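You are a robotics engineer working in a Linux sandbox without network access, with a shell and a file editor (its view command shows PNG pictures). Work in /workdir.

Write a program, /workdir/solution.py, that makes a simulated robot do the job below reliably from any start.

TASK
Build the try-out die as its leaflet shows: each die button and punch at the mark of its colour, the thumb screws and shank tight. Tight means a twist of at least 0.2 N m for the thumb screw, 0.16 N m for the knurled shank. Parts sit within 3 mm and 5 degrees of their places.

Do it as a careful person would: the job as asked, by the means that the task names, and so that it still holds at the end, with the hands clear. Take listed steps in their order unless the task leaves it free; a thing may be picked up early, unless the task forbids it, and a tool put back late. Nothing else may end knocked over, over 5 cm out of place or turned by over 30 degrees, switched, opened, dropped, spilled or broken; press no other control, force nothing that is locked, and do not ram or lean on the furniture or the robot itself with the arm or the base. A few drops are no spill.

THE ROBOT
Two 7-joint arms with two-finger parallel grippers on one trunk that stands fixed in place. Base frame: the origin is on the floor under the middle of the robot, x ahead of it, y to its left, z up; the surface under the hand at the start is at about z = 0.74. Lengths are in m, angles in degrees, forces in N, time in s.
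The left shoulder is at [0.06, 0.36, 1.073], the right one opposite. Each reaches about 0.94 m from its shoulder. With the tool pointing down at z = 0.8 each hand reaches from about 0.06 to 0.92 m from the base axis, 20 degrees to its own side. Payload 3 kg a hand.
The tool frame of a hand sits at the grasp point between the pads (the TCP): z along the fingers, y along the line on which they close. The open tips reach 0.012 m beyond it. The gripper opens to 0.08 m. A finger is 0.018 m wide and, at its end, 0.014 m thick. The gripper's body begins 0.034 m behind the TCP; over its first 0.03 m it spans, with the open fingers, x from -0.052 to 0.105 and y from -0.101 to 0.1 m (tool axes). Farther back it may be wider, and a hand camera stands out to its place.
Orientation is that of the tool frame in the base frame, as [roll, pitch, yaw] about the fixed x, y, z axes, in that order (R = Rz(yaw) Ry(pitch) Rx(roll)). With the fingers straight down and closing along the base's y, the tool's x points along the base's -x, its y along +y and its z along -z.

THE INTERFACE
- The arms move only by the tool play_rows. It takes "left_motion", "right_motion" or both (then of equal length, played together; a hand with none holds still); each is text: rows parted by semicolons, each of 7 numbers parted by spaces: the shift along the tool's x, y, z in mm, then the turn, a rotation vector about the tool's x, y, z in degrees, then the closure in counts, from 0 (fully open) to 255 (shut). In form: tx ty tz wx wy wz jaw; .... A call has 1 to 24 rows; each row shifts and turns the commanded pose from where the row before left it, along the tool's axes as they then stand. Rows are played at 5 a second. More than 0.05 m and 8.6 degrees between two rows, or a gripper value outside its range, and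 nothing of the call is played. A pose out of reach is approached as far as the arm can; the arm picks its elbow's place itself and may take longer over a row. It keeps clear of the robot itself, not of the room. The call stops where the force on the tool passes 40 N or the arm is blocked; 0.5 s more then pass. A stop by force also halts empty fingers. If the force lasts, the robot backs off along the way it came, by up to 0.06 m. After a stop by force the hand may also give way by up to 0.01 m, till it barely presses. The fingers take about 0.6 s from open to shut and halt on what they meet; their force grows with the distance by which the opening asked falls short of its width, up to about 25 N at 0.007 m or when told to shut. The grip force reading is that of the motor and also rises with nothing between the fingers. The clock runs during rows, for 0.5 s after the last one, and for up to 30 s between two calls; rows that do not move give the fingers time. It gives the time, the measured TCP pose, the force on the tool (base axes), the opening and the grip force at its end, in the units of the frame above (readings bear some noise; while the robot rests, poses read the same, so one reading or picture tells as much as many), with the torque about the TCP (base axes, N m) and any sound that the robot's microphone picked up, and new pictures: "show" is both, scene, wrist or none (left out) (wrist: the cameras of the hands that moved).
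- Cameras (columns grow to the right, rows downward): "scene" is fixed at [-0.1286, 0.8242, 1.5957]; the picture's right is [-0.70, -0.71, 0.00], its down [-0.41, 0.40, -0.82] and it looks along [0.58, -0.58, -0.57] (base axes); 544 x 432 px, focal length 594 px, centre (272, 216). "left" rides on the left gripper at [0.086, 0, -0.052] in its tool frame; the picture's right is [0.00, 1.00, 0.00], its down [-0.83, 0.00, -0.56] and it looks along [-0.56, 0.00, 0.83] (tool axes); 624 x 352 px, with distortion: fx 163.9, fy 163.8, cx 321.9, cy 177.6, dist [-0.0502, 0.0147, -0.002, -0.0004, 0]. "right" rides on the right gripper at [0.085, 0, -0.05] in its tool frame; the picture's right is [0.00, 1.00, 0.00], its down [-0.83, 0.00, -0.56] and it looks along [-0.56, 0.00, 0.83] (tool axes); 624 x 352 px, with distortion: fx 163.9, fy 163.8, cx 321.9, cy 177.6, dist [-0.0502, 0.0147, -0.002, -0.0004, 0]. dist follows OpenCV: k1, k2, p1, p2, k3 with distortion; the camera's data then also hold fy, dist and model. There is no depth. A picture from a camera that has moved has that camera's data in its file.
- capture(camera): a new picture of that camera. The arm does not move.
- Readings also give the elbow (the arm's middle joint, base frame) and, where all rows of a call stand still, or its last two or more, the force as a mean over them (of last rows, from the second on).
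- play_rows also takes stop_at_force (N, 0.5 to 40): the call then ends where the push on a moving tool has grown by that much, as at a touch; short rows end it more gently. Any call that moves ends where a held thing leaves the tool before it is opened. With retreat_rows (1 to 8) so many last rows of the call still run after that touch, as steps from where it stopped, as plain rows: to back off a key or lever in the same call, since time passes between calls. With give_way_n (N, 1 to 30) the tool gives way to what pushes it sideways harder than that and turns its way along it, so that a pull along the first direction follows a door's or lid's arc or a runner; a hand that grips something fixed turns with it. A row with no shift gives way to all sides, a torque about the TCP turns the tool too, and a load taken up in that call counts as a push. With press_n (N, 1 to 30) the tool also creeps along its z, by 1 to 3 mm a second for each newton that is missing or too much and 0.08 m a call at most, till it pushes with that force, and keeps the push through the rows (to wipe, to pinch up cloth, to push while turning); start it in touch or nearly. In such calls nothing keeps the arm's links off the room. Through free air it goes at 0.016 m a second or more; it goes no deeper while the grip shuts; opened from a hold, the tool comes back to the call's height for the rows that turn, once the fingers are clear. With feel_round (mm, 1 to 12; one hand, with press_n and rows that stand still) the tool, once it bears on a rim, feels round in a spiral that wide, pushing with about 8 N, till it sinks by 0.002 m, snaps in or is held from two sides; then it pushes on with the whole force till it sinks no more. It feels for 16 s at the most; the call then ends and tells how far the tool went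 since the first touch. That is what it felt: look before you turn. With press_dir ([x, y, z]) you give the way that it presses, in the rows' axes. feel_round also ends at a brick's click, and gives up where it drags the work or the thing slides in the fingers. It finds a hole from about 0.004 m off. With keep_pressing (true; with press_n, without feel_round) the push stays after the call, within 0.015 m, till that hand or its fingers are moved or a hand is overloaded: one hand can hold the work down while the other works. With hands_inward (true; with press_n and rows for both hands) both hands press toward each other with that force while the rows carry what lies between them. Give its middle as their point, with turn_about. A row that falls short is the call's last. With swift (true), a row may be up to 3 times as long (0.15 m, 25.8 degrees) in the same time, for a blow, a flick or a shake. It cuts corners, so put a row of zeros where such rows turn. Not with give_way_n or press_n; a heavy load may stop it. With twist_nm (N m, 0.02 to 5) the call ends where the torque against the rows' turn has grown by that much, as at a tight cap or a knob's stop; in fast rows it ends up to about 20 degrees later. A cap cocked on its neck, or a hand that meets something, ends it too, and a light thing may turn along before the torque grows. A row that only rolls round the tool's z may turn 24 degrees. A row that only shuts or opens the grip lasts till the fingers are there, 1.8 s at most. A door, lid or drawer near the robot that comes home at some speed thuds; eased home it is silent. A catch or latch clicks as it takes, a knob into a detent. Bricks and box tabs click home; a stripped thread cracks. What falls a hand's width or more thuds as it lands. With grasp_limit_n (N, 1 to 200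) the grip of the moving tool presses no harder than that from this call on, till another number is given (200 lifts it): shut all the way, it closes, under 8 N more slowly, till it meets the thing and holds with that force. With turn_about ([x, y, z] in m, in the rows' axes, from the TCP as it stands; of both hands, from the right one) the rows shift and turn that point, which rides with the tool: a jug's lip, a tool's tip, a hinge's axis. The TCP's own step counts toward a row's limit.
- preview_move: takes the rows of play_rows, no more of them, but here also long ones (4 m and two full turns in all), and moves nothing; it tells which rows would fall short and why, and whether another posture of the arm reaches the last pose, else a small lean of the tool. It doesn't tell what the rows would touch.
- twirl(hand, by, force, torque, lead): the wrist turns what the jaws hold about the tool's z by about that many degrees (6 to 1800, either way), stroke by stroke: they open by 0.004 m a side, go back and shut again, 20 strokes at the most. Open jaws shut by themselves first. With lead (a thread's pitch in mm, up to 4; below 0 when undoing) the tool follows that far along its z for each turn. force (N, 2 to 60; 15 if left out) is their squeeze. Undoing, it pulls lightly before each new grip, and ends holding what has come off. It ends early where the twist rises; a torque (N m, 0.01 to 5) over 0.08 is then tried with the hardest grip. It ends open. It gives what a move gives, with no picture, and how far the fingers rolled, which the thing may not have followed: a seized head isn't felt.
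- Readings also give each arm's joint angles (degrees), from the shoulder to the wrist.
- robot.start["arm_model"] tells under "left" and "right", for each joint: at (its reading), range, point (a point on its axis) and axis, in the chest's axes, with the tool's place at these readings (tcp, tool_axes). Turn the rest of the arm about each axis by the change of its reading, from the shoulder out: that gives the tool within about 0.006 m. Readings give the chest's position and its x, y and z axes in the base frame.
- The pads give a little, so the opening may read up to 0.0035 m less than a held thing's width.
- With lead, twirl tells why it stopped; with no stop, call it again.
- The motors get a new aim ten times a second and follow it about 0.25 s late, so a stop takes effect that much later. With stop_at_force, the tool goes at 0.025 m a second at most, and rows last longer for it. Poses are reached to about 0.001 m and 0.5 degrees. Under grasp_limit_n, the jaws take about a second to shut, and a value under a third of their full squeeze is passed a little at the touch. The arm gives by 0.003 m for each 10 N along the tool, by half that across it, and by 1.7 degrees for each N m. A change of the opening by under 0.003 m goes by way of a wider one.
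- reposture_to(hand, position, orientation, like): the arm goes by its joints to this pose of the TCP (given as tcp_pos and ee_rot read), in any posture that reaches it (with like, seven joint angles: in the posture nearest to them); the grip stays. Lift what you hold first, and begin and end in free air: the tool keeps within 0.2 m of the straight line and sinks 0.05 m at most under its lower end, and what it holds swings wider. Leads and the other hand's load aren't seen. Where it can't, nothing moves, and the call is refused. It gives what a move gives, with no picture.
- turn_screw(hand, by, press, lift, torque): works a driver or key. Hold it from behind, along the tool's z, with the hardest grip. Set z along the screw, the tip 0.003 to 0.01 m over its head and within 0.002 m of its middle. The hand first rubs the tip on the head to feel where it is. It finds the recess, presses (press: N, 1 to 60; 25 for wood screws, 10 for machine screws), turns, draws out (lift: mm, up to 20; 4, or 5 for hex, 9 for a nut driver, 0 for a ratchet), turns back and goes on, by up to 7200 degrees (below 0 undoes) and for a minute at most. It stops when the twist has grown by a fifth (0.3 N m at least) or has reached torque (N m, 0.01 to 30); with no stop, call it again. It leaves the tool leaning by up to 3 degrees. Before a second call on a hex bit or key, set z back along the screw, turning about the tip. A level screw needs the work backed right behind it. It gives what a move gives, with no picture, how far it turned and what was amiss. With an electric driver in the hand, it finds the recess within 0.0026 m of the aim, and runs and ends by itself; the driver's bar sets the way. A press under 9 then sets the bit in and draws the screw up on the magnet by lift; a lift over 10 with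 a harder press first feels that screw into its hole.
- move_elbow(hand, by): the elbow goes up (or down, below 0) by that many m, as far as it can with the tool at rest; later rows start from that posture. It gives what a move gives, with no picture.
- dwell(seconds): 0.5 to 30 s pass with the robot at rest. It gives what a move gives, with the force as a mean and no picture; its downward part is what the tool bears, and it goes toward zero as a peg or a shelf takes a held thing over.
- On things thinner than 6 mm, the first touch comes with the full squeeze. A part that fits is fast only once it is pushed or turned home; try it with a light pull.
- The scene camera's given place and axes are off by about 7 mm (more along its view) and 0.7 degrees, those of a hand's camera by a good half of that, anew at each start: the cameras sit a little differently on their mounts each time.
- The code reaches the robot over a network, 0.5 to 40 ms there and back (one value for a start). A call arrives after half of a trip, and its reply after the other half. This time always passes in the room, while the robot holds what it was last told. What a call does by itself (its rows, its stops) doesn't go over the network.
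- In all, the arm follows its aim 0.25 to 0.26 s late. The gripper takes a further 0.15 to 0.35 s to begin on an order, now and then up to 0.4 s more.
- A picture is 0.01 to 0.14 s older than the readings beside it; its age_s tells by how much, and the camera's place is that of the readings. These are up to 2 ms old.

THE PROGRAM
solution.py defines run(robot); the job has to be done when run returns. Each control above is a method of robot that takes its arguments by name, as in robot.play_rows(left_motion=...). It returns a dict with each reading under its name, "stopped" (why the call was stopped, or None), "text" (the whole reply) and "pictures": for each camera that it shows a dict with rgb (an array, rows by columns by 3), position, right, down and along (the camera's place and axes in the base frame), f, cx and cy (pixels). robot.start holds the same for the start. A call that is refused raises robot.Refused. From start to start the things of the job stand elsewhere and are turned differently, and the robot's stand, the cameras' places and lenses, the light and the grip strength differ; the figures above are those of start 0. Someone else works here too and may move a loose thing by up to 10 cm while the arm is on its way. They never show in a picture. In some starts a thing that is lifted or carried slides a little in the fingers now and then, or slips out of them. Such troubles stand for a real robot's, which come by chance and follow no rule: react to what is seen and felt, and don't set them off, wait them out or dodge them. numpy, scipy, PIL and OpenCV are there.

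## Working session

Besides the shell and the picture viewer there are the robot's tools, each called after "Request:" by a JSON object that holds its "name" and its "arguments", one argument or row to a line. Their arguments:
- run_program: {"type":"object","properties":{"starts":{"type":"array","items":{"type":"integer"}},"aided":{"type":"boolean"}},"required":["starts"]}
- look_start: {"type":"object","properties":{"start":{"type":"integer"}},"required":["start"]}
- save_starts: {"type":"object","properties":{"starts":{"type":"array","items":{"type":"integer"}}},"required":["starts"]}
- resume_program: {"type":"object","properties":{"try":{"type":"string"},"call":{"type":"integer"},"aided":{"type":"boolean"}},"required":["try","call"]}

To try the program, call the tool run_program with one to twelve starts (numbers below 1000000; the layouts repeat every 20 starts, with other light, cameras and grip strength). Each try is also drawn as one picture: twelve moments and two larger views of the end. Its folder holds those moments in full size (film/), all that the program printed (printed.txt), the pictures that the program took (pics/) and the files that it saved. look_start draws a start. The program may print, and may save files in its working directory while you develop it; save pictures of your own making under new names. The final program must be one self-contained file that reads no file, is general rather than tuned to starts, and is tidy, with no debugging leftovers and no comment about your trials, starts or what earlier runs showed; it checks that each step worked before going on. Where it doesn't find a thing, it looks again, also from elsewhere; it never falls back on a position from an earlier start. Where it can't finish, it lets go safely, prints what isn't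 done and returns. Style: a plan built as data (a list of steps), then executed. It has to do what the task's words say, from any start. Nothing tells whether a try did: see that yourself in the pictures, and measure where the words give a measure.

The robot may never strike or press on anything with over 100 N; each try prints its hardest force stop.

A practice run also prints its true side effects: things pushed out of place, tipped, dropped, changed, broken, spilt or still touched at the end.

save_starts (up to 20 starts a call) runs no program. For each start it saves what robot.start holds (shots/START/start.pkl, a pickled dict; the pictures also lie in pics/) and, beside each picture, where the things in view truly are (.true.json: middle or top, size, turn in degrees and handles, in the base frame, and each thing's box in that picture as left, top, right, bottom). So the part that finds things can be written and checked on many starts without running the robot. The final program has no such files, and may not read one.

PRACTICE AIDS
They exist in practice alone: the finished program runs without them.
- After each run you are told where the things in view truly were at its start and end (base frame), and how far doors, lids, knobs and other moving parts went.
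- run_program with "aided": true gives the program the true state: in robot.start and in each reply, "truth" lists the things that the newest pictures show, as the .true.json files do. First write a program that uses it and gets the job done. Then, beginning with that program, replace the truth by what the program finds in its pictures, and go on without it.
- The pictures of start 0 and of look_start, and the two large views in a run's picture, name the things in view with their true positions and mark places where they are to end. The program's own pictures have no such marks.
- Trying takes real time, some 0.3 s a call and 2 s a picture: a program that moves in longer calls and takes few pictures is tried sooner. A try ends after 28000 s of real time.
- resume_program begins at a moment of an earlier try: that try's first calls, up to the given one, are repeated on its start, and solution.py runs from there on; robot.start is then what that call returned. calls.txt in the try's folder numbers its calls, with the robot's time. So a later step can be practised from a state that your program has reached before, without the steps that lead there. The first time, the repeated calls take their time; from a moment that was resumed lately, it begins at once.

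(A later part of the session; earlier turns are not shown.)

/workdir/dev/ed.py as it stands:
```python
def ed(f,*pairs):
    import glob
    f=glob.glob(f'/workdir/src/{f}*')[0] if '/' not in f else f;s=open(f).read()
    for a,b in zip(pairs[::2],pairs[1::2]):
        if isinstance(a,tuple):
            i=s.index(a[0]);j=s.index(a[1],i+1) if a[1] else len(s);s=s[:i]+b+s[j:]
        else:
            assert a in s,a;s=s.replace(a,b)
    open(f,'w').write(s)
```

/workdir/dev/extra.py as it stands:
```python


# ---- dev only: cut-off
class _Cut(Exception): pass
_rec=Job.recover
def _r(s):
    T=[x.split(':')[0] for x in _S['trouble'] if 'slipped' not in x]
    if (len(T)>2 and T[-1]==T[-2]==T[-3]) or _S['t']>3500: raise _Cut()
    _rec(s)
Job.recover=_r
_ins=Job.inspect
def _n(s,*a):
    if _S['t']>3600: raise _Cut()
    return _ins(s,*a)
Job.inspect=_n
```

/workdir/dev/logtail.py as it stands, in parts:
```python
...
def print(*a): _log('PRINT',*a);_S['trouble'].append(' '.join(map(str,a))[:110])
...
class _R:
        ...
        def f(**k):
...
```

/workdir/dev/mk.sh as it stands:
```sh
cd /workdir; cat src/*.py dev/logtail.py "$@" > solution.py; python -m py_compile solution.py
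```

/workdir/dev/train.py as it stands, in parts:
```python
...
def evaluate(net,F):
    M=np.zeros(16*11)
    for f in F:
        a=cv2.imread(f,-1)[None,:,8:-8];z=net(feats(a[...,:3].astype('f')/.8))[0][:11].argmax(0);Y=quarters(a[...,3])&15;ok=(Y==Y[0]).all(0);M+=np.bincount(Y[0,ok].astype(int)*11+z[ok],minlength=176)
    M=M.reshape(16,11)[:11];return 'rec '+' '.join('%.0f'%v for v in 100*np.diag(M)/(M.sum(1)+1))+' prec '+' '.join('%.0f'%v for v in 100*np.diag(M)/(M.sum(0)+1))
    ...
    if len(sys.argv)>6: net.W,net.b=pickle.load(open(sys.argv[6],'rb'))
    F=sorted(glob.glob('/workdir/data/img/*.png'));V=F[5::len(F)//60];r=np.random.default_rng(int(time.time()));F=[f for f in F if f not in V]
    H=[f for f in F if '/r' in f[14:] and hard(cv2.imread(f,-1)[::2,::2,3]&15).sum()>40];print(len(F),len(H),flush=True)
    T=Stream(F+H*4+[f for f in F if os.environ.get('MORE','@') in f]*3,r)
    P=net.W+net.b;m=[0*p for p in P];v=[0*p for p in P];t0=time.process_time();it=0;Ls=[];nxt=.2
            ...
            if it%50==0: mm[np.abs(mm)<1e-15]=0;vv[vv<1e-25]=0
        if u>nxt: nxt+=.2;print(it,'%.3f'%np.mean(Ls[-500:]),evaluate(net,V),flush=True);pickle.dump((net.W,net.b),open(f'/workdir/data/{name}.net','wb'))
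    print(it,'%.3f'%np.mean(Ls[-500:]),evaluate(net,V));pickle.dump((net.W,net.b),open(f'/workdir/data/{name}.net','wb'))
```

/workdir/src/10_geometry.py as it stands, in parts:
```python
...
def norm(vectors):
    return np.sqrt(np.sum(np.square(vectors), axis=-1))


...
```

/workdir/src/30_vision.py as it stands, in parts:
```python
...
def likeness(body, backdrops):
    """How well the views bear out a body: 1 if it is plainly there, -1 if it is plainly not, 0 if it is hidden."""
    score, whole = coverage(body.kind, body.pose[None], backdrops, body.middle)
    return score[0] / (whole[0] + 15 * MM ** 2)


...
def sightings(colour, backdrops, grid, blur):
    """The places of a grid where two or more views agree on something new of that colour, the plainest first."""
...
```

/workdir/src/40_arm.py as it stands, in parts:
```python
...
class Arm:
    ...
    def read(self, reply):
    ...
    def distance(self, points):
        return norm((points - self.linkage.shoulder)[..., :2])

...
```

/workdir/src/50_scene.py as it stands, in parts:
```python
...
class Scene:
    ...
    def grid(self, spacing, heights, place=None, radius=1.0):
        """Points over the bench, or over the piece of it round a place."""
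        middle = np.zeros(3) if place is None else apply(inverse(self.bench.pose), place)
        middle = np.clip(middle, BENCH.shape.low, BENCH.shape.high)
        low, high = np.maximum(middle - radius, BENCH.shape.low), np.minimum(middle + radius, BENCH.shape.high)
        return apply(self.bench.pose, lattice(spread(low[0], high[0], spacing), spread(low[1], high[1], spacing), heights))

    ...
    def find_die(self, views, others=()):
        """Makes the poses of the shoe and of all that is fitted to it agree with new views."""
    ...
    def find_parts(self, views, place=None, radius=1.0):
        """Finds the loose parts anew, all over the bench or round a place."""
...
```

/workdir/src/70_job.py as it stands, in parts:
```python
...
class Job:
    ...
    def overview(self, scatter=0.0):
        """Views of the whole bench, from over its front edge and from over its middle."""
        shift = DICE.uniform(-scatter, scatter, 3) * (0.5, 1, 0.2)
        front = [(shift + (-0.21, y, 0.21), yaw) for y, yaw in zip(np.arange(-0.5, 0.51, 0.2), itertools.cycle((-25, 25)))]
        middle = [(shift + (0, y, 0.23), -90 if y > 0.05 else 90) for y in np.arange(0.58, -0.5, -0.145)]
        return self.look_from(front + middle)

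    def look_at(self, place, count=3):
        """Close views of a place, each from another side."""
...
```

View /tmp/o.png

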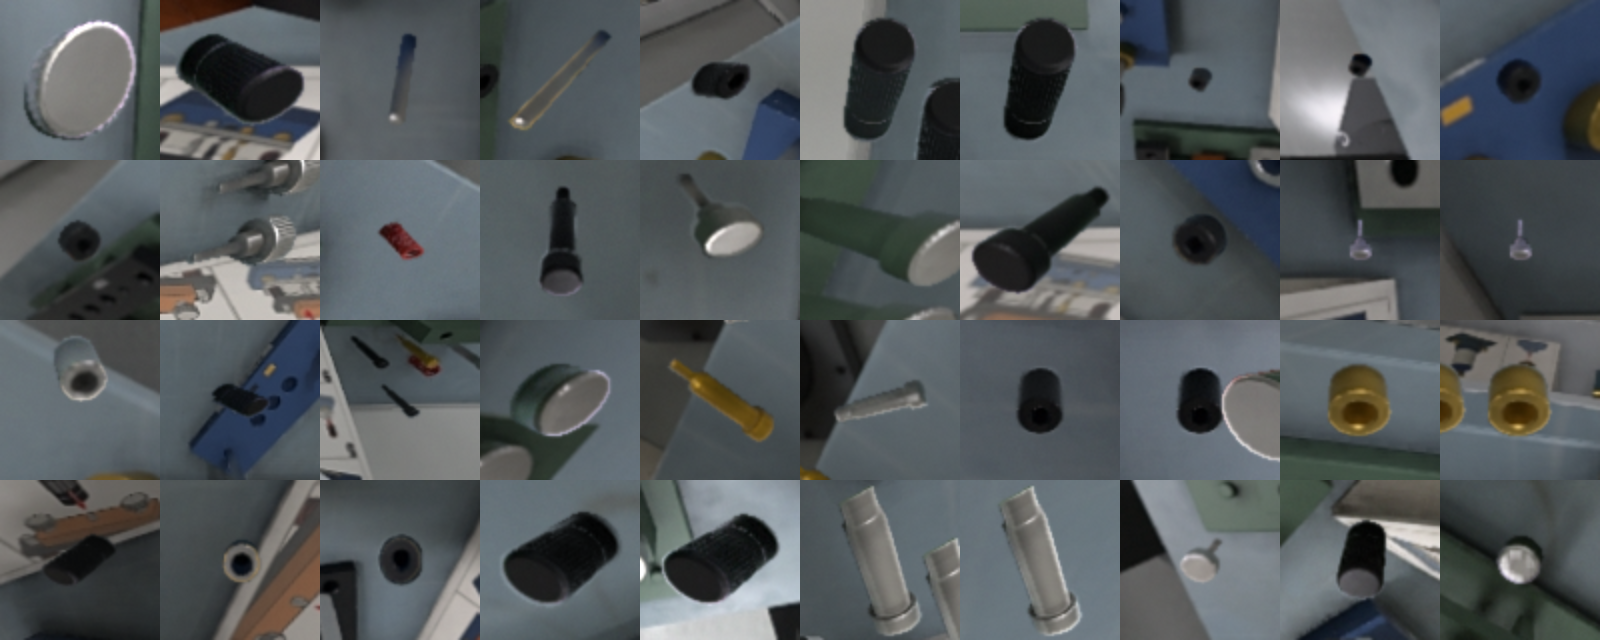

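```bash
cd /workdir; export OMP_NUM_THREADS=1; python - <<'E'
s=open('dev/train.py').read()
s=s.replace("F=[f for f in F if f not in V]\n","F=[f for f in F if f not in V]\n    LATE=[f for f in F if 'r24_112' in f];F=[f for f in F if f not in LATE];V2=[f for f in LATE if int(f[-7:-4])>126][:25];print(evaluate(net,V),'|',evaluate(net,V2),flush=True)\n")
s=s.replace("H=[f for f in F if '/r' in f[14:] and hard","H=[f for f in F if '/r' in f[14:] and int(f[-7:-4])>90 and hard")
s=s.replace("F+H*4+","F+H*3+")
s=s.replace("evaluate(net,V),flush=True);pickle.dump","evaluate(net,V),'|',evaluate(net,V2),flush=True);T.F=T.F+LATE*3*(u>.8);pickle.dump")
open('dev/train.py','w').write(s)
E
cat src/60_planning.py
```

```text
# ------------------------------------------------------------------ choosing grips, views and ways

BLOCKED = 100.0  # the cost of what cannot be done
DICE = np.random.default_rng(0)
SPINS = np.array([turn("z", angle) for angle in range(0, 360, 15)])


def cheapest(costs, further_costs):
    """The least total cost and its index. The further costs are dear to work out, so only those that matter are."""
    order, best = np.argsort(costs), (BLOCKED, 0)
    for first in range(0, len(order), 48):
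        indices = order[first:first + 48]
        if costs[indices[0]] >= min(best[0] - 0.1, BLOCKED):
            break
        best = min(best, *zip(costs[indices] + further_costs(indices), indices))
    return best


def hand(opening, caution=1.0, closing=0.0):
    """The pieces of a hand in the tool's frame, each with the room that it wants."""
    jaws = fingers(round(opening / MM), round(closing / MM))
    return [(Body(jaws, np.eye(4)), 5 * MM * caution), (Body(PALM, np.eye(4)), 10 * MM * caution)]


def crowding(pieces, poses, bodies, leaving=False):
    """For each pose: what it costs that the pieces which ride on it come near the bodies.

    When leaving, nothing is too near that is no nearer than at the first pose.
    """
    costs = np.zeros(len(poses))
    for body, (piece, room) in itertools.product(bodies, pieces):
        free = costs < BLOCKED
        if not free.any():
            break
        gaps = body.gaps(piece.shape, poses[free] @ piece.pose, room)
        least = min(room / 8, 1.25 * MM, gaps[0] - MM / 2 if leaving else room)
        costs[free] += 3 * (1 - np.maximum(gaps, 0) / room) ** 2 + (5 if body.movable else BLOCKED) * (gaps < least)
    return costs


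def strain(arm, poses, bodies, leaving=False):
    """For each tool pose: what it costs that a joint comes near its limit, or the wrist or forearm near the bodies."""
    joints, slack = arm.linkage.solve(poses)
    _, pivots, axes = arm.linkage.forward(joints)
    elbow, wrist, across = pivots[:, 3], pivots[:, 5], 0.06 * axes[:, 5]
    balls = np.stack([wrist + share * (elbow - wrist) + side * across for share in (0, 0.3, 0.6) for side in (-1, 1)], 1)
    gaps = np.min([body.distance(balls, 0.1).min(1) for body in bodies], 0) - 0.06
    least_slack, least_gap = (np.clip(slack[0] - 5, -40, 4), min(gaps[0] - MM, 0)) if leaving else (4, 0)
    return (3 * np.clip(1 - slack / 25, 0, 1) ** 2 + 3 * (1 - gaps / 0.04) ** 2
            + BLOCKED * ((slack < least_slack) | (gaps < least_gap)))


def trouble_at(arm, pieces, poses, bodies, leaving=False):
    costs = crowding(pieces, poses, bodies, leaving)
    if np.any(costs < BLOCKED):
        costs[costs < BLOCKED] += strain(arm, poses[costs < BLOCKED], bodies, leaving)
    return costs


def trouble_along(arm, pieces, poses, shifts, bodies):
    """For each pose: the worst trouble at any of these shifts from it."""
    costs = np.zeros(len(poses))
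    for shift in shifts:
        free = costs < BLOCKED
        costs[free] = np.maximum(costs[free], trouble_at(arm, pieces, shifted(poses, shift)[free], bodies))
    return costs


def snag_cost(arms, poses):
    """For each tool pose: what it costs to be like those at which a hand has got stuck."""
    snags = [snag @ spin for arm in arms for snag in arm.snags for spin in SPINS[::12]]
    return sum(45 * np.maximum(1 - norm(((poses - snag) * (0.5, 0.5, 0.5, 20)).reshape(-1, 16)), 0) for snag in snags)


def lean_cost(poses):
    lean = np.degrees(np.arccos(np.clip(-poses[:, 2, 2], -1, 1)))
    return lean / 40 + BLOCKED * (lean > 95)


def way_cost(arm, places, scene):
    """What a metre of way costs at these places. A part is best carried low, and away from the front edge."""
    return 5 + 30 * bool(arm.load) * (places[:, 2] - BENCH_Z) / np.clip(scene.from_front_edge(places) + 0.02, 0.02, 0.17)


def low_way(arm, direct, pieces, scene):
    """Knots for the cheapest way through a lattice of poses beside and above those of a direct way."""
    cells = lattice(range(len(direct)), range(-5, 6), range(9)).reshape(-1, 3).astype(int)
    aside = turn("z", heading((direct[-1] - direct[0])[:, 3]))[:3, 1]
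    poses = shifted(direct[cells[:, 0]], np.outer(cells[:, 1] * 0.025, aside))
    poses[:, 2, 3] = direct[:, 2, 3].min() + cells[:, 2] * 0.02
    places, bodies = poses[:, :3, 3], scene.bodies()
    bodies += [Body(BERTH, frame((*part.middle[:2], BENCH_Z)), movable=True) for part in scene.loose if part.kind in PUNCHES]
    costs = way_cost(arm, places, scene) + 40 * trouble_at(arm, pieces, poses, bodies)
    a, b = KDTree(cells).query_pairs(1, p=np.inf, output_type="ndarray").T
    links = sparse.csr_matrix(((costs[a] + costs[b]) * (norm(places[a] - places[b]) + 3 * MM), (a, b)), (len(cells),) * 2)
    first, last = (np.argmin(norm((poses - end).reshape(-1, 16))) for end in direct[[0, -1]])
    onward, way = sparse.csgraph.dijkstra(links, False, last, return_predecessors=True)[1], [first]
    while way[-1] != last:
        way.append(onward[way[-1]])
    return poses[way[1:-1]]


def route(arm, target, scene):
    """Knots for a clear way to a pose, with the wrist turning the way round that it can go."""
    start, bodies, ends = arm.pose, scene.bodies(), np.array([arm.pose, target])[:, :3, 3]
    shares = np.linspace(0, 1, 7 + 2 * int(norm(ends[1] - ends[0]) / 0.08))[:, None]
    direct = np.array([nudged(start, step_between(start, target) * share) for share in shares])
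    by_joints = arm.linkage.forward(arm.joints + shares * (arm.linkage.solve([target])[0] - arm.joints))[0]
    if np.degrees(norm(step_between(direct[len(shares) // 2], by_joints[len(shares) // 2])[3:])) > 25:
        direct[1:-1, :3, :3] = by_joints[1:-1, :3, :3]
    pieces = hand(max(arm.width, arm.opening), 3) + ([(arm.load, 15 * MM)] if arm.load else [])
    depths, to_level = np.maximum(scene.from_front_edge(ends), 0), ends[:, 2].max() - ends[:, 2]
    usual = [np.outer(rises, UP) + np.outer(np.clip(depths, *lane) - depths, scene.bench.pose[:3, 0])
             for lane in ((0, 1), (0, 0.17), (0, 0.08), (0.12, 1))
             for rises in [(0, 0)] + [to_level + rise for rise in (0, 0.02, 0.045, 0.07, 0.1, 0.15)]]
    swerves = DICE.uniform((-0.25, -0.12, 0), (0.04, 0.12, 0.2), (150, 2, 3)) @ scene.bench.pose[:3, :3].T
    ways = [(extra, shifted(direct, first + shares * (last - first)))
            for extra, shifts in ((0, np.unique(usual, axis=0)), (12, swerves)) for first, last in shifts]
    if arm.load and arm.load.kind.is_round and norm(ends[1] - ends[0]) > 0.05:
        ways.append((-5, low_way(arm, direct, pieces, scene)))
    options, best = [], (np.inf, None)
    for extra, knots in ways:
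        places = np.vstack([ends[0], knots[:, :3, 3], ends[1]])
        cost = extra + norm(np.diff(places, axis=0)) @ way_cost(arm, (places[1:] + places[:-1]) / 2, scene)
        options.append((cost, [*knots, target]))
    for cost, knots in sorted(options, key=lambda option: option[0]):
        if cost < best[0]:
            troubles = trouble_at(arm, pieces, np.array([start, *along_lines([start, *knots], 0.012, 6)]), bodies, True)
            troubles = np.maximum(troubles[2:-1] - min(troubles[0], troubles[-1], 3), 0)
            if (worst := troubles.max(initial=0)) < BLOCKED / 2:
                best = min(best, (cost + worst + troubles.sum() / 2, knots), key=lambda option: option[0])
    if best[1] is None:
        raise Trouble(f"the {arm.name} hand finds no clear way")
    return best[1]


def viewpoint(arm, place, scene, earlier):
    """A tool pose from which the camera sees a place close up, and from another side than in the earlier views."""
    offsets = lattice((-0.03, 0.02, 0.07), (-0.07, 0, 0.07), (0.05, 0.07, 0.09, 0.115, 0.15, 0.2)).reshape(-1, 3)
    turns = np.concatenate([SPINS @ DOWN @ turn("y", lean) for lean in (0, -25, 25)])
    poses = shifted(turns[:, None] @ np.array([frame(-offset) for offset in offsets]), place).reshape(-1, 4, 4)
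    eye = arm.camera.mount[:3, 3]
    sights, bodies = apply(poses, [eye])[:, 0] - place, scene.bodies()
    costs = norm(sights) / 0.04 + 2 * lean_cost(poses) + norm(poses[:, :3, 0] - arm.pose[:3, 0])
    costs += DICE.uniform(0, 0.5, len(poses))
    costs += 4 * np.tile(fingers(round(arm.opening / MM)).shape.hit(eye, offsets - eye, 12 * MM) < 1, len(turns))
    for body in bodies:
        if body.distance(place) > 3 * MM:
            costs += 4 * (body.hit(place, unit(sights), 2 * MM) < norm(sights))
    for view in earlier:
        costs += 6 * np.maximum(1 - norm(unit(sights) - unit(view.eye - place)) / 0.7, 0)
    bodies.insert(0, Body(CLUTTER, scene.bench.pose))
    cost, index = cheapest(costs, lambda indices: trouble_at(arm, hand(arm.opening, 3), poses[indices], bodies))
    if cost >= BLOCKED:
        raise Trouble(f"the {arm.name} hand finds no place to look from")
    return poses[index]


@functools.cache
def holds(kind):
    """The ways to hold a part: its poses in the tool's frame, the widths between the pads, and the costs."""
    shape, found = kind.shape, []
    layers = shape.rounds[:, 2:] * (1, 1, 2) if kind.is_round else [(*shape.boxes[0, 2], shape.size[1])]
    pitches, depths = range(-170, 181, 10) if kind.is_round else range(-30, 31, 10), np.array([0, 3, 5, 7, 8.5, 10]) * MM
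    for height, pitch, depth in itertools.product(np.array(kind.grips) * MM, pitches, depths):
        low, high, width = next(layer for layer in layers if layer[0] < height < layer[1])
        pose = frame(UP * depth) @ turn("y", pitch) @ DOWN @ frame(-UP * height)
        x, _, z = apply(pose, lattice(np.linspace(-3, 3, 7) * MM, [0], spread(low, high, MM / 2)).reshape(-1, 3)).T
        on_pad = (np.abs(x) < 9 * MM) & (z > -7 * MM) & (z < 12 * MM)
        share, hull = on_pad.mean() * max((high - low) / (13 * MM), 1), apply(pose, shape.hull)
        if (share > 0.28 and PALM.shape.distance(hull).min() > 3 * MM
                and fingers(round(width / MM) + 1).shape.distance(hull).min() > 0):
            shallowness = 6 * max(1 - share, 0) + 200 * max(z[on_pad].min() + 2 * MM, 0)
            found.append((pose, width, shallowness + 30 * abs(shape.high[2] - 6 * MM - height) * kind.is_round))
    if kind.is_round:
        for aside, depth, end in itertools.product((-6, 0, 6), (3, 6, 8.5, 10, 11.5), (-90, 90)):
            pose = frame((aside * MM, 0, depth * MM)) @ DOWN @ turn("x", end) @ frame(-shape.middle)
            found.append((pose, shape.size[2], 3 + (depth + abs(aside)) / 4))
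    if len(shape.marks):
        found += [(pose @ turn("z", 180), width, cost) for pose, width, cost in found]
    return [np.array(column) for column in zip(*found)]


def likenesses(kind):
    """The turns that leave a part as it was."""
    turns = SPINS if kind.is_round else SPINS[:1] if len(kind.shape.marks) else SPINS[::12]
    over = frame(kind.shape.middle) @ turn("y", 180) @ frame(-kind.shape.middle)
    return np.concatenate([turns, over @ turns]) if kind.ends_alike else turns


@dataclasses.dataclass
class Target:
    """Where a part may be put: its poses, what each costs, how far it slides in and how far it may be let fall."""

    poses: np.ndarray
    costs: np.ndarray
    slide: float = 0.0
    fall: float = 0.0

    @classmethod
    def at(cls, part, slide, fall):
        poses = part.pose @ likenesses(part.kind)
        return cls(poses, np.zeros(len(poses)), slide, fall)


def plan_release(arm, hold, width, target, bodies):
    """The cheapest way to put down what is held so: the cost, which pose, and how far above it is let go."""
    falls = np.unique(np.linspace(0, target.fall, 5 + int(target.fall / 0.012)))
    tools = target.poses @ inverse(hold)
    poses = np.concatenate([shifted(tools, UP * fall) for fall in falls])
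    costs = np.add.outer(2 * falls / (target.fall + 5 * MM), target.costs + lean_cost(tools)).ravel()
    pieces = hand(width + 10 * MM, 1, 9 * MM)

    def further_costs(indices):
        totals = trouble_at(arm, pieces, poses[indices], bodies)
        free = totals < BLOCKED
        totals[free] += trouble_at(arm, pieces, shifted(tools[indices[free] % len(tools)], UP * (target.slide + 0.025)), bodies)
        return totals

    cost, index = cheapest(costs, further_costs)
    return cost, index % len(tools), falls[index // len(tools)]


def sweep(pose, shifts):
    """Poses on the way from a pose through these shifts from it."""
    return np.array([pose, *along_lines([pose, *(shifted(pose, shift) for shift in shifts)], 6 * MM, 8)])


def ways_in_and_out(arm, grasp, load, opening, bodies):
    """The cost, and the shifts from a grasp by which the open hand comes and by which it leaves with the part.

    The way is straight up where that is clear, else out from under what is over it.
    """
    resting = Body(load.kind, grasp @ load.pose)
    gaps = {body: body.gaps(resting.shape, resting.pose[None], 0.02)[0] for body in bodies}
    near = [body for body in bodies if gaps[body] < 0.02]
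    heights = np.arange(0.03, 0.1, 0.01)
    lifted = crowding([(load, 10 * MM)], np.array([shifted(grasp, UP * height) for height in heights]), near)
    rise = UP * heights[np.argmin(lifted + 20 * heights)]
    directions = (turn("z", heading(grasp[:3, 1])) @ SPINS[::3])[:, :3, 0]
    sideways = [UP * 5 * MM + direction * run for run in (0.015, 0.035, 0.06) for direction in directions]
    for cost, way_out in [(0, [rise])] + [(1 + 20 * norm(side), [UP * 5 * MM, side, side + rise]) for side in sideways]:
        poses = sweep(grasp, way_out)
        poses[:, 2, 3] = np.maximum(poses[:, 2, 3], grasp[2, 3] + 4 * MM)
        if (all(body.movable or body.gaps(load.shape, poses @ load.pose, MM).min() > min(gaps[body], 0) - 1.5 * MM
                for body in bodies) and crowding(hand(opening), poses, bodies).max() < BLOCKED):
            for way_in in [rise], way_out:
                if crowding(hand(opening), sweep(grasp, way_in), [resting, *bodies]).max() < BLOCKED:
                    return cost + trouble_at(arm, hand(opening), poses[-1:], bodies)[0], way_in, way_out
    return BLOCKED, [], []


@dataclasses.dataclass
class Transfer:
    """How a part is to be taken up and where it is to go; with no target, how it is to be pushed."""

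    cost: float = BLOCKED
    arm: Arm = None
    grasp: np.ndarray = None  # the tool's pose
    hold: np.ndarray = None   # the part's pose in the tool's frame
    width: float = 0.0
    opening: float = 0.0
    way_in: list = None       # shifts from the grasp, the nearest first
    way_out: list = None
    target: Target = None


def grasps_of(part):
    """The tool poses in which a part can be gripped where it is, which hold each one gives, and the costs."""
    turns, (poses, _, costs) = likenesses(part.kind), holds(part.kind)
    if part.kind.is_round and 3 < part.tilt < 177:
        turns = turn("z", heading(part.pose[2])) @ np.concatenate([turns, turns @ turn("z", 7.5)])
    grasps = (part.pose @ turns[:, None] @ inverse(poses)).reshape(-1, 4, 4)
    ways, slopes = np.arange(len(grasps)) % len(poses), np.abs(grasps[:, 2, 1])
    return grasps, ways, costs[ways] + lean_cost(grasps) + 6 * slopes + BLOCKED * (slopes > 0.6)


def plan_transfer(arms, part, target, bodies):
    """The cheapest way to take a part from where it is to a target."""
    (poses, widths, _), (grasps, ways, costs), best = holds(part.kind), grasps_of(part), Transfer()
    costs += snag_cost(arms, grasps)
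    least = np.array([np.min(target.costs + lean_cost(target.poses @ inverse(hold))) for hold in poses])
    release_cost = functools.cache(lambda arm, way: plan_release(arm, poses[way], widths[way], target, bodies)[0])
    lifts_tried = 0

    def worth_trying():
        """The cost under which an option may still win; the longer the search, the more it has to promise."""
        effort = release_cost.cache_info().currsize / 25 * (best.cost < BLOCKED) + (lifts_tried / 30) ** 3
        return best.cost - 0.3 - effort

    order = np.argsort(costs + least[ways])
    arms = [arm for arm in arms if max(arm.distance(part.middle), arm.distance(target.poses[:, :3, 3]).min()) < 0.92]
    for indices, arm in itertools.product(np.split(order, range(200, len(order), 200)), arms):
        indices = indices[costs[indices] + least[ways[indices]] < worth_trying()]
        options = []
        for width, (closing, extra) in itertools.product(np.unique(widths[ways[indices]]), ((14 * MM, 0), (7 * MM, 0.8))):
            some = indices[widths[ways[indices]] == width]
            totals = costs[some] + extra + trouble_at(arm, hand(width + closing, 1, closing), grasps[some], bodies)
            options += zip(totals, some, itertools.repeat(width + closing))
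        for cost, index, opening in sorted(options):
            way = ways[index]
            if cost + least[way] < worth_trying() and cost + release_cost(arm, way) < best.cost - 0.1:
                lifts_tried += 1
                lift_cost, *paths = ways_in_and_out(arm, grasps[index], Body(part.kind, poses[way]), opening, bodies)
                if (total := cost + release_cost(arm, way) + lift_cost) < best.cost:
                    best = Transfer(total, arm, grasps[index], poses[way], widths[way], opening, *paths, target)
    return best


def plan_best(arms, part, goals, bodies):
    """The cheapest transfer to one of several targets, each given with what it costs in itself."""
    best = Transfer()
    for extra, target in goals:
        if extra + 3 < best.cost:
            transfer = plan_transfer(arms, part, target, bodies)
            best = min(best, dataclasses.replace(transfer, cost=transfer.cost + extra), key=lambda option: option.cost)
    return best


def in_the_way(transfer, parts):
    """Those of the parts that the hand would meet in a transfer."""
    poses = np.concatenate([sweep(transfer.grasp, shifts) for shifts in (transfer.way_in, transfer.way_out)])
    pieces = hand(transfer.opening, 1, transfer.opening - transfer.width)
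    return [part for part in parts if crowding(pieces, poses, [part]).max() > 2.5]


def resting_places(part, scene, avoid=()):
    """Targets at which a part can be put down in the open, well away from the parts to avoid."""
    kind, tray, bodies = part.kind, scene.fixtures[0], scene.bodies(but=[part])
    on_tray = lattice(spread(-85, 85, 20), spread(-105, 105, 20), [12]).reshape(-1, 3)
    spots = np.vstack([scene.grid(0.02, [0]).reshape(-1, 3), apply(tray.pose, np.vstack([on_tray, TRAY_TOPS]) * MM)])
    inside, height = scene.from_edges(spots), spots[:, 2] - BENCH_Z

    def room(above):
        """How far each spot is from the nearest thing that rises by more than this over it."""
        nearest = np.full(len(spots), 0.12)
        for body in bodies:
            for point in body.hull:
                nearest = np.where(point[2] > spots[:, 2] + above, np.minimum(nearest, norm((spots - point)[:, :2])), nearest)
            nearest[body.distance(spots + UP * above) < 0] = 0
        return nearest

    foot_room, away = room(3 * MM), norm((spots - part.middle)[:, :2])
    costs = 40 * np.maximum(0.06 - foot_room, 0) + 30 * (0.12 - room(0.04)) + DICE.uniform(0, 0.5, len(spots))
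    costs += 2 * norm(spots - scene.die[0].middle) + 2 * away
    costs += BLOCKED * ((foot_room < kind.shape.reach + 5 * MM) | (away < 0.02))
    costs += sum(60 * np.maximum(0.14 - norm(spots - other.middle), 0) for other in avoid)

    def target(way, extra, groups):
        chosen = [index for group in groups for index in np.argsort(costs + BLOCKED * ~group)[:3] if group[index]]
        base = shifted(way, -apply(way, kind.shape.middle) * (1, 1, 0) - UP * apply(way, kind.shape.hull)[:, 2].min())
        turns = SPINS @ base if abs(way[2, 2]) > 0.9 else (SPINS[::2, None] @ base @ SPINS[::6]).reshape(-1, 4, 4)
        rolls_off = 3 * np.abs(turns[:, :3, 2] @ scene.bench.pose[:3, 1])
        return Target(np.concatenate([shifted(turns, spots[index]) for index in chosen]),
                      np.add.outer(costs[chosen] + extra, rolls_off).ravel())

    if kind.stands:
        yield target(np.eye(4), 0, [(inside > 0.06) & (height < 0.02), (inside > 0.025) & (inside < 0.06), height > 0.02])
    elif part.tilt > 5 or avoid:
        holes, depth = HOLDERS[kind is SCREW]
        empty = [place for place in apply(tray.pose, np.array(holes) * MM)
                 if all(norm((other.middle - place)[:2]) > (0.12 if other in avoid else 0.02) for other in scene.loose)]
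        if empty:
            poses = np.concatenate([shifted(SPINS, place) for place in empty])
            yield Target(poses, np.ones(len(poses)), depth * MM, 12 * MM)
        if part.tilt < 5:
            yield target(np.eye(4), 3, [(inside > 0.1) & (height < 0.02)])
    in_front = (inside > 0.05) & (scene.from_front_edge(spots) < 0.15) & (height < 0.02)
    if kind.is_round:
        yield target(turn("y", kind.lies[0]), 4, [in_front & (inside < 0.075), in_front & (inside > 0.075)])
    if part.tilt > 135:
        yield target(DOWN, 12, [in_front])


def awkwardness(part, shifts, bodies):
    """For each shift of a part: how hard it would then be to grip from above."""
    grasps, ways, costs = grasps_of(part)
    widths = holds(part.kind)[1][ways]
    handy = (costs < BLOCKED) & (lean_cost(grasps) < 0.6) & (np.abs(grasps[:, 2, 1]) < 0.1)
    handy &= apply(grasps, fingers(20).shape.hull[::5])[..., 2].min(1) > part.hull[:, 2].min() + 1.5 * MM
    crown = apply(shifts, part.hull[::4] * (1, 1, 0) + UP * (part.hull[:, 2].min() + 0.045))
    outcomes = 14 - 100 * np.min([body.distance(crown, 0.08) for body in bodies if body.kind is not BENCH], 0).mean(1)
    for width in np.unique(widths[handy]):
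        some = grasps[handy & (widths == width)]
        some = some[np.argsort(DICE.uniform(0, 6 * MM, len(some)) - some[:, 2, 3])[:12]]
        tried = crowding(hand(width + 8 * MM, 2), (shifts[:, None] @ some).reshape(-1, 4, 4), bodies)
        outcomes = np.minimum(outcomes, tried.reshape(len(shifts), -1).min(1) + 100 * (width - widths[handy].min()))
    return outcomes


def push_trouble(arm, starts, shift, bodies):
    """For each tool pose: the worst trouble as the shut fingers come to it along their length and then go on by a shift."""
    ways_in = [-back * starts[:, :3, 2] for back in (0.012, 0.025, 0.037, 0.05)]
    return trouble_along(arm, hand(0), starts, [*np.linspace(0 * shift, shift, 2 + int(norm(shift) / 0.02)), *ways_in], bodies)


def plan_push(arms, part, scene, bodies):
    """The cheapest way to push a part, with the shut fingers, to where it is easier to grip."""
    (foot, top), runs, best = np.sort(part.hull[:, 2])[[0, -1]], np.arange(0.015, 0.15, 0.015), Transfer()
    lengthwise = turn("z", heading(part.pose[:3, 2 * part.kind.is_round]))
    turns = np.concatenate([lengthwise @ SPINS @ DOWN @ turn("y", lean) for lean in (0, -22, 22, -38, 38)])
    levels = foot + 3 * MM, max(top - 8 * MM, foot + 4 * MM)
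    tools, levels, offsets = map(np.array, zip(*itertools.product(turns @ frame(-UP * 12 * MM), levels, (0, -0.4, 0.4))))
    tips = apply(tools, fingers(0).shape.hull[fingers(0).shape.hull[:, 2] > 0])
    tools[:, :3, 3] += part.middle * (1, 1, 0) + np.outer(levels - tips[..., 2].min(1), UP)
    for way, across in (lengthwise @ SPINS[::1 if part.kind.is_round else 12])[:, :3, :2].transpose(0, 2, 1):
        shifts, breadth = np.array([frame(way * run) for run in runs]), np.ptp(part.hull @ across)
        clear = [body.gaps(part.shape, shifts @ shifted(part.pose, UP * 3 * MM), MM) > 0 for body in bodies]
        clear.append(scene.from_edges(part.middle + shifts[:, :3, 3]) > min(scene.from_edges(part.middle) - 5 * MM, 0.05))
        if not len(shifts := shifts[np.cumprod(np.all(clear, 0)) > 0]):
            continue
        outcomes = awkwardness(part, shifts, bodies) + 8 * runs[:len(shifts)]
        faced = np.abs((part.hull - part.middle) @ across - breadth * offsets[:, None]) < 12 * MM
        faced &= part.hull[:, 2] > levels[:, None] - MM
        backs = np.min(np.where(faced, (part.hull - part.middle) @ way, -part.shape.size.min() / 2), 1)
        starts = tools.copy()
        starts[:, :3, 3] += np.outer(backs - np.max(tips @ way, 1) - 4 * MM, way) + np.outer(breadth * offsets, across)
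        costs = lean_cost(starts) + 4 * np.abs(starts[:, :3, 0] @ way * (starts[:, :3, 1] @ way)) + 100 * (levels - foot)
        costs += 2 * abs(way @ lengthwise[:3, 1]) + snag_cost(arms, starts) + DICE.uniform(0, 1)
        costs += (offsets != 0) * (3 if part.kind.is_round and breadth > 0.03 else BLOCKED)
        costs[costs < BLOCKED] += crowding(hand(0), starts[costs < BLOCKED], [part])
        for arm, choice in itertools.product(arms, {np.argmin(outcomes), np.argmax(outcomes < 6), 0}):
            shift = way * (runs[choice] + 4 * MM)
            if outcomes[choice] + costs.min() < best.cost and arm.distance(part.middle) < 0.9:
                cost, index = cheapest(costs + outcomes[choice], lambda some: push_trouble(arm, starts[some], shift, bodies))
                if cost < best.cost:
                    best = Transfer(cost, arm, starts[index], way_in=[-0.05 * starts[index, :3, 2]], way_out=[shift])
    return best


def plan_drag(arms, scene):
    """The post by which the shoe is best drawn, and the shift; None where it stands well enough."""
    shoe, others = scene.die[0], scene.bodies(but=[scene.bench, *scene.die])
    posts = np.outer(POSTS, (MM, 0, 0))

    def stretch(arm, points):
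        return np.maximum((arm.distance(points) - 0.68) / 0.05, (0.385 - arm.distance(points)) / 0.04).clip(0) ** 2

    def unhandiness(poses):
        tops = apply(poses, posts)
        reach = [np.min([stretch(arm, part.middle) + stretch(arm, tops if part.kind.is_round else poses[:, None, :3, 3]).max(1)
                         for arm in arms], 0) for part in scene.loose]
        aside = (np.maximum(np.abs(scene.from_front_edge(tops) - 0.12).max(1) - 0.025, 0) / 0.025) ** 2
        rooms = [0.11 if body in scene.loose and (body.tilt > 10 or not body.kind.is_round) else 0.05 for body in others]
        crowded = [((room - body.gaps(SHOE.shape, poses, room)) / 0.035) ** 2 for body, room in zip(others, rooms)]
        return np.mean(reach, 0) + aside + np.sum(crowded, 0)

    best = unhandiness(shoe.pose[None])[0] - 0.6, None
    least_gaps = [body.gaps(SHOE.shape, shoe.pose[None], 0.016)[0] - MM for body in others]
    for post, spin in itertools.product(posts, SPINS):
        poses, stride = [shoe.pose], spin[:3, 0] * 0.015
        for _ in range(10):
            lever, top = poses[-1][:3, :3] @ post, apply(poses[-1], post)
            swivel = np.degrees(np.cross(lever, stride)[2] / (lever @ lever + SHOE_DRAG_RADIUS ** 2))
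            poses.append(frame(top + stride) @ turn("z", swivel) @ frame(-top) @ poses[-1])
        poses = np.array(poses[1:])
        clear = [body.gaps(SHOE.shape, poses, 0.016) > gap for body, gap in zip(others, least_gaps)]
        clear.append(apply(inverse(scene.bench.pose) @ poses, SHOE.shape.hull)[..., 0].min(1) > BENCH.shape.low[0] - 5 * MM)
        for count, cost in enumerate(unhandiness(poses)[np.cumprod(np.all(clear, 0)) > 0], 1):
            best = min(best, (cost + 0.06 * count, (post, stride * count)), key=lambda option: option[0])
    return best[1]
```

```bash
cd /workdir; export OMP_NUM_THREADS=1; PYTHONPATH=dev python - <<'E'
from ed import ed
ed('50','''        """Finds the loose parts anew, all over the bench or round a place."""
''','''        """Finds the loose parts anew, all over the bench or round a place. Gives where each colour was sighted."""
''','''        for colour in sorted({kind.colour for kind in unfitted}):
            kinds = [kind for kind in unfitted.elements() if kind.colour == colour]
            places = (sightings(colour, backdrops, grid, (1, 1, 1)) if kinds[0].is_round
                      else sightings(colour, backdrops, grid[::3, ::3], (2, 2, 1)))
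            self.find_colour(kinds, places, backdrops, doubted)
''','''        places = {}
        for colour in sorted({kind.colour for kind in unfitted}):
            kinds = [kind for kind in unfitted.elements() if kind.colour == colour]
            places[colour] = (sightings(colour, backdrops, grid, (1, 1, 1)) if kinds[0].is_round
                              else sightings(colour, backdrops, grid[::3, ::3], (2, 2, 1)))
            self.find_colour(kinds, places[colour], backdrops, doubted)
''','''                self.loose.append(part)

    def find_colour''','''                self.loose.append(part)
        return places

    def find_colour''','''    def from_front_edge(self''','''    def loose_of(self, kind):
        return [part for part in self.loose if part.kind is kind]

    def from_front_edge(self''','''            if (sum(other.kind is part.kind for other in self.loose) < unfitted[part.kind] and likeness(part, backdrops) > -0.1
''','''            if (len(self.loose_of(part.kind)) < unfitted[part.kind] and likeness(part, backdrops) > -0.1
''')
ed('70','''    def inspect(self, kind, near):''','''    def search(self, kind):
        """Looks over the whole bench and, if that shows no part of this kind, closer at whatever has its colour."""
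        scene, views = self.scene, self.overview(0.07)
        scene.find_die(views)
        places = scene.find_parts(views)[kind.colour]
        for place in [place for place in places if all(part.distance(place) > 0.01 for part in scene.loose)][:3]:
            if not scene.loose_of(kind):
                scene.find_parts(self.look_at(place), place, 0.12)
        self.sought = scene.missing

    def inspect(self, kind, near):''','''            if scene.missing > self.sought or all(part.kind is not kind for part in scene.loose):
                views = self.overview(0.07)
                scene.find_die(views)
                scene.find_parts(views)
                self.sought = scene.missing
            known = [part for part in scene.loose if part.kind is kind]
            if not known:
                break
''','''            if scene.missing > self.sought or not scene.loose_of(kind):
                self.search(kind)
            if not (known := scene.loose_of(kind)):
                break
''','''            for part in sorted(scene.loose, key=lambda part: norm(part.middle - expected.middle)):
                if part.kind is kind and part not in known and''','''            for part in sorted(scene.loose_of(kind), key=lambda part: norm(part.middle - expected.middle)):
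                if part not in known and''')
E
cat dev/logtail.py; cat /tmp/label.txt; ls /tmp/par_2* | wc -l
```

```text
# ---- dev logging
import pickle as _pk,time as _tm,traceback as _tb,builtins as _bi
np.set_printoptions(precision=2,suppress=True,linewidth=200)
_L=open('log.txt','w');_V=open('views.pkl','wb');_S=dict(t=0,n=0,depth=0,truth=[],job=None,last=None,trouble=[])
def _log(*a): _bi.print('%6.1f'%_S['t'],'  '*_S['depth'],*a,file=_L,flush=True)
def print(*a): _log('PRINT',*a);_S['trouble'].append(' '.join(map(str,a))[:110])
def _pr(p): return '%s y%.1f t%.1f'%((p[:3,3]*1000).round(1),heading(p[:,0]),angle_between(p[:3,2],UP))
def _err(b):
    c=[t for t in _S['truth'] if t['name']==b.kind.name]
    if not c: return f'{b.kind.name} {_pr(b.pose)}'
    t=min(c,key=lambda t:norm(b.middle-t['centre']));return f"{b.kind.name} {_pr(b.pose)} err {((b.middle-t['centre'])/MM).round(1)} trueT {t['tilt']}"
class _R:
    def __init__(s,r): s.r=r;s.start=r.start;s.Refused=r.Refused
    def __getattr__(s,n):
        def f(**k):
            r=getattr(s.r,n)(**k);_S['t']=r.get('t',_S['t'])
            if n=='capture':
                a=next(a for a in _S['job'].arms if a.name==k['camera']);p=dict(r['pictures'][a.name]);p['rgb']=cv2.imencode('.png',p['rgb'])[1];_S['truth']=r.get('truth') or [];sc=_S['job'].scene
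                _pk.dump(dict(arm=a.name,pic=p,tool=a.pose,width=a.width,truth=r.get('truth'),joints=a.joints,t=_S['t'],mount=a.camera.mount,load=a.load and (a.load.kind.name,a.load.pose),
                  scene=sc and [[(b.kind.name,b.pose) for b in g] for g in ([sc.bench],sc.fixtures,sc.die,sc.loose)]),_V);_V.flush();_log('. view',_S['n']);_S['n']+=1
            elif n!='dwell':
                h=k.get('hand') or ('left' if 'left_motion' in k else 'right');o={a:b for a,b in k.items() if 'motion' not in a and a not in('hand','press_dir')};x=[l for l in r['text'].split('\n') if l and not l.startswith(('t:','left_','right_','chest','left joints','right joints','stops so'))]
                _log('.',n[:5],h[0],k.get(h+'_motion','').count(';')+1,*[f'{a[:5]}={b}' for a,b in o.items()],(np.array(r[h+'_tcp_pos'])*1000).round(1),'F',r[h+'_wrist_force'],'w',round(r[h+'_grip_width']*1000,1),*([np.round(r[h+'_joint angles'])] if not o else []),*(['!!']+x if x else []))
            return r
        return f
def _wrap(owner,name,post=None):
    g=globals();f=g[name] if owner is None else getattr(owner,name)
    def w(*a,**k):
        t=_tm.process_time()
        if not post: _log(name,*[x.kind.name for x in a if hasattr(x,'kind')])
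        _S['depth']+=1
        try: r=f(*a,**k)
        finally: _S['depth']-=1
        if post: _log(name,post(r,*a),'(%.1fs)'%(_tm.process_time()-t))
        return r
    if owner is None: g[name]=w
    else: setattr(owner,name,w)
for _n in 'take put let_go recover overview push'.split():
    if hasattr(Job,_n): _wrap(Job,_n)
_wrap(None,'plan_transfer',lambda T,arms,p,*a:_err(p)+(' BLOCKED' if T.cost>=BLOCKED else f' {T.arm.name} cost {T.cost:.1f} lean {angle_between(T.grasp[:3,2],-UP):.0f} hold {_pr(T.hold)} out {(np.array(T.way_out[-1])/MM).round()}'))
_wrap(None,'plan_push',lambda T,*a:f'{T.cost:.1f}'+(f' {_pr(T.grasp)} {(T.way_out[0]/MM).round()}' if T.arm and T.cost<99 else ''))
_wrap(Scene,'confirm_die',lambda r,s,*a:_err(s.die[0]))
_wrap(None,'plan_drag',lambda r,*a:r)
_wrap(None,'plan_release',lambda r,*a:'cost %.1f fall %.0f'%(r[0],r[2]/MM)) if 0 else 0
_wrap(Scene,'find_die',lambda r,s,*a:_err(s.die[0]))
_wrap(Scene,'find_parts',lambda r,s,*a:'missing '+str([k.name for k in (collections.Counter(PARTS)-collections.Counter(b.kind for b in s.die+s.loose)).elements()]))
_wrap(Job,'check_load',lambda r,j,a,*x:_err(Body(a.load.kind,a.pose@a.load.pose))+' hold '+_pr(a.load.pose))
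_wrap(Scene,'went_down',lambda r,s,p,v:f'{r} {_err(p)}')
_wrap(Job,'lower',lambda r,*a:r)
_wrap(Seat,'holds',lambda r,seat,p,sc:f'{r} {_err(p)} off {((p.middle-apply(seat.pose(sc),p.shape.middle))/MM).round(1)}')
_wrap(None,'lock_on',lambda r,b,*a:'%s %.2f'%(b[0].kind.name,r))
def _state(a,**k):
    sc=_S['job'].scene;return dict(arm=a.name,tool=a.pose,width=a.width,opening=a.opening,joints=a.joints,t=_S['t'],load=a.load and (a.load.kind.name,a.load.pose),scene=sc and [[(b.kind.name,b.pose) for b in g] for g in ([sc.bench],sc.fixtures,sc.die,sc.loose)],**k)
_route=route
def route(a,tg,sc):
    try: return _route(a,tg,sc)
    except Trouble: _pk.dump(_state(a,target=tg),_V);raise
_att=Job.attempt
def _a(s,step):
    _log('STEP',step.name,'cpu %.0f'%_tm.process_time());return _att(s,step)
Job.attempt=_a
_init=Job.__init__
def _i(s,r): _S['job']=s;_init(s,r)
Job.__init__=_i
_run=run
def run(robot):
    _pk.dump(dict(robot.start),_V);t=_tm.process_time()
    try: _run(_R(robot))
    except Exception: _log(_tb.format_exc());_S['trouble'].append('CRASH '+_tb.format_exc()[-150:])
    _bi.print('cpu %.0f'%(_tm.process_time()-t),len(_S['trouble']),[x[:60] for x in _S['trouble'][-2:]])
23
```

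```bash
cd /workdir; export OMP_NUM_THREADS=1; sh dev/mk.sh dev/extra.py; nohup sh -c 'while pgrep -f "dev/label.p[y]" >/dev/null; do sleep 5; done; MORE=/r2 python dev/train.py g 24 1 3000 0.0015 data/f.net' > /tmp/train_g.txt 2>&1 &
nohup sh -c 'for i in $(seq 60); do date; uptime; ps -eo pcpu,cmd --sort=-pcpu | head -4 | cut -c1-80; sleep 120; done' > /tmp/ps.txt 2>&1 &
```

```text
(no output)
```

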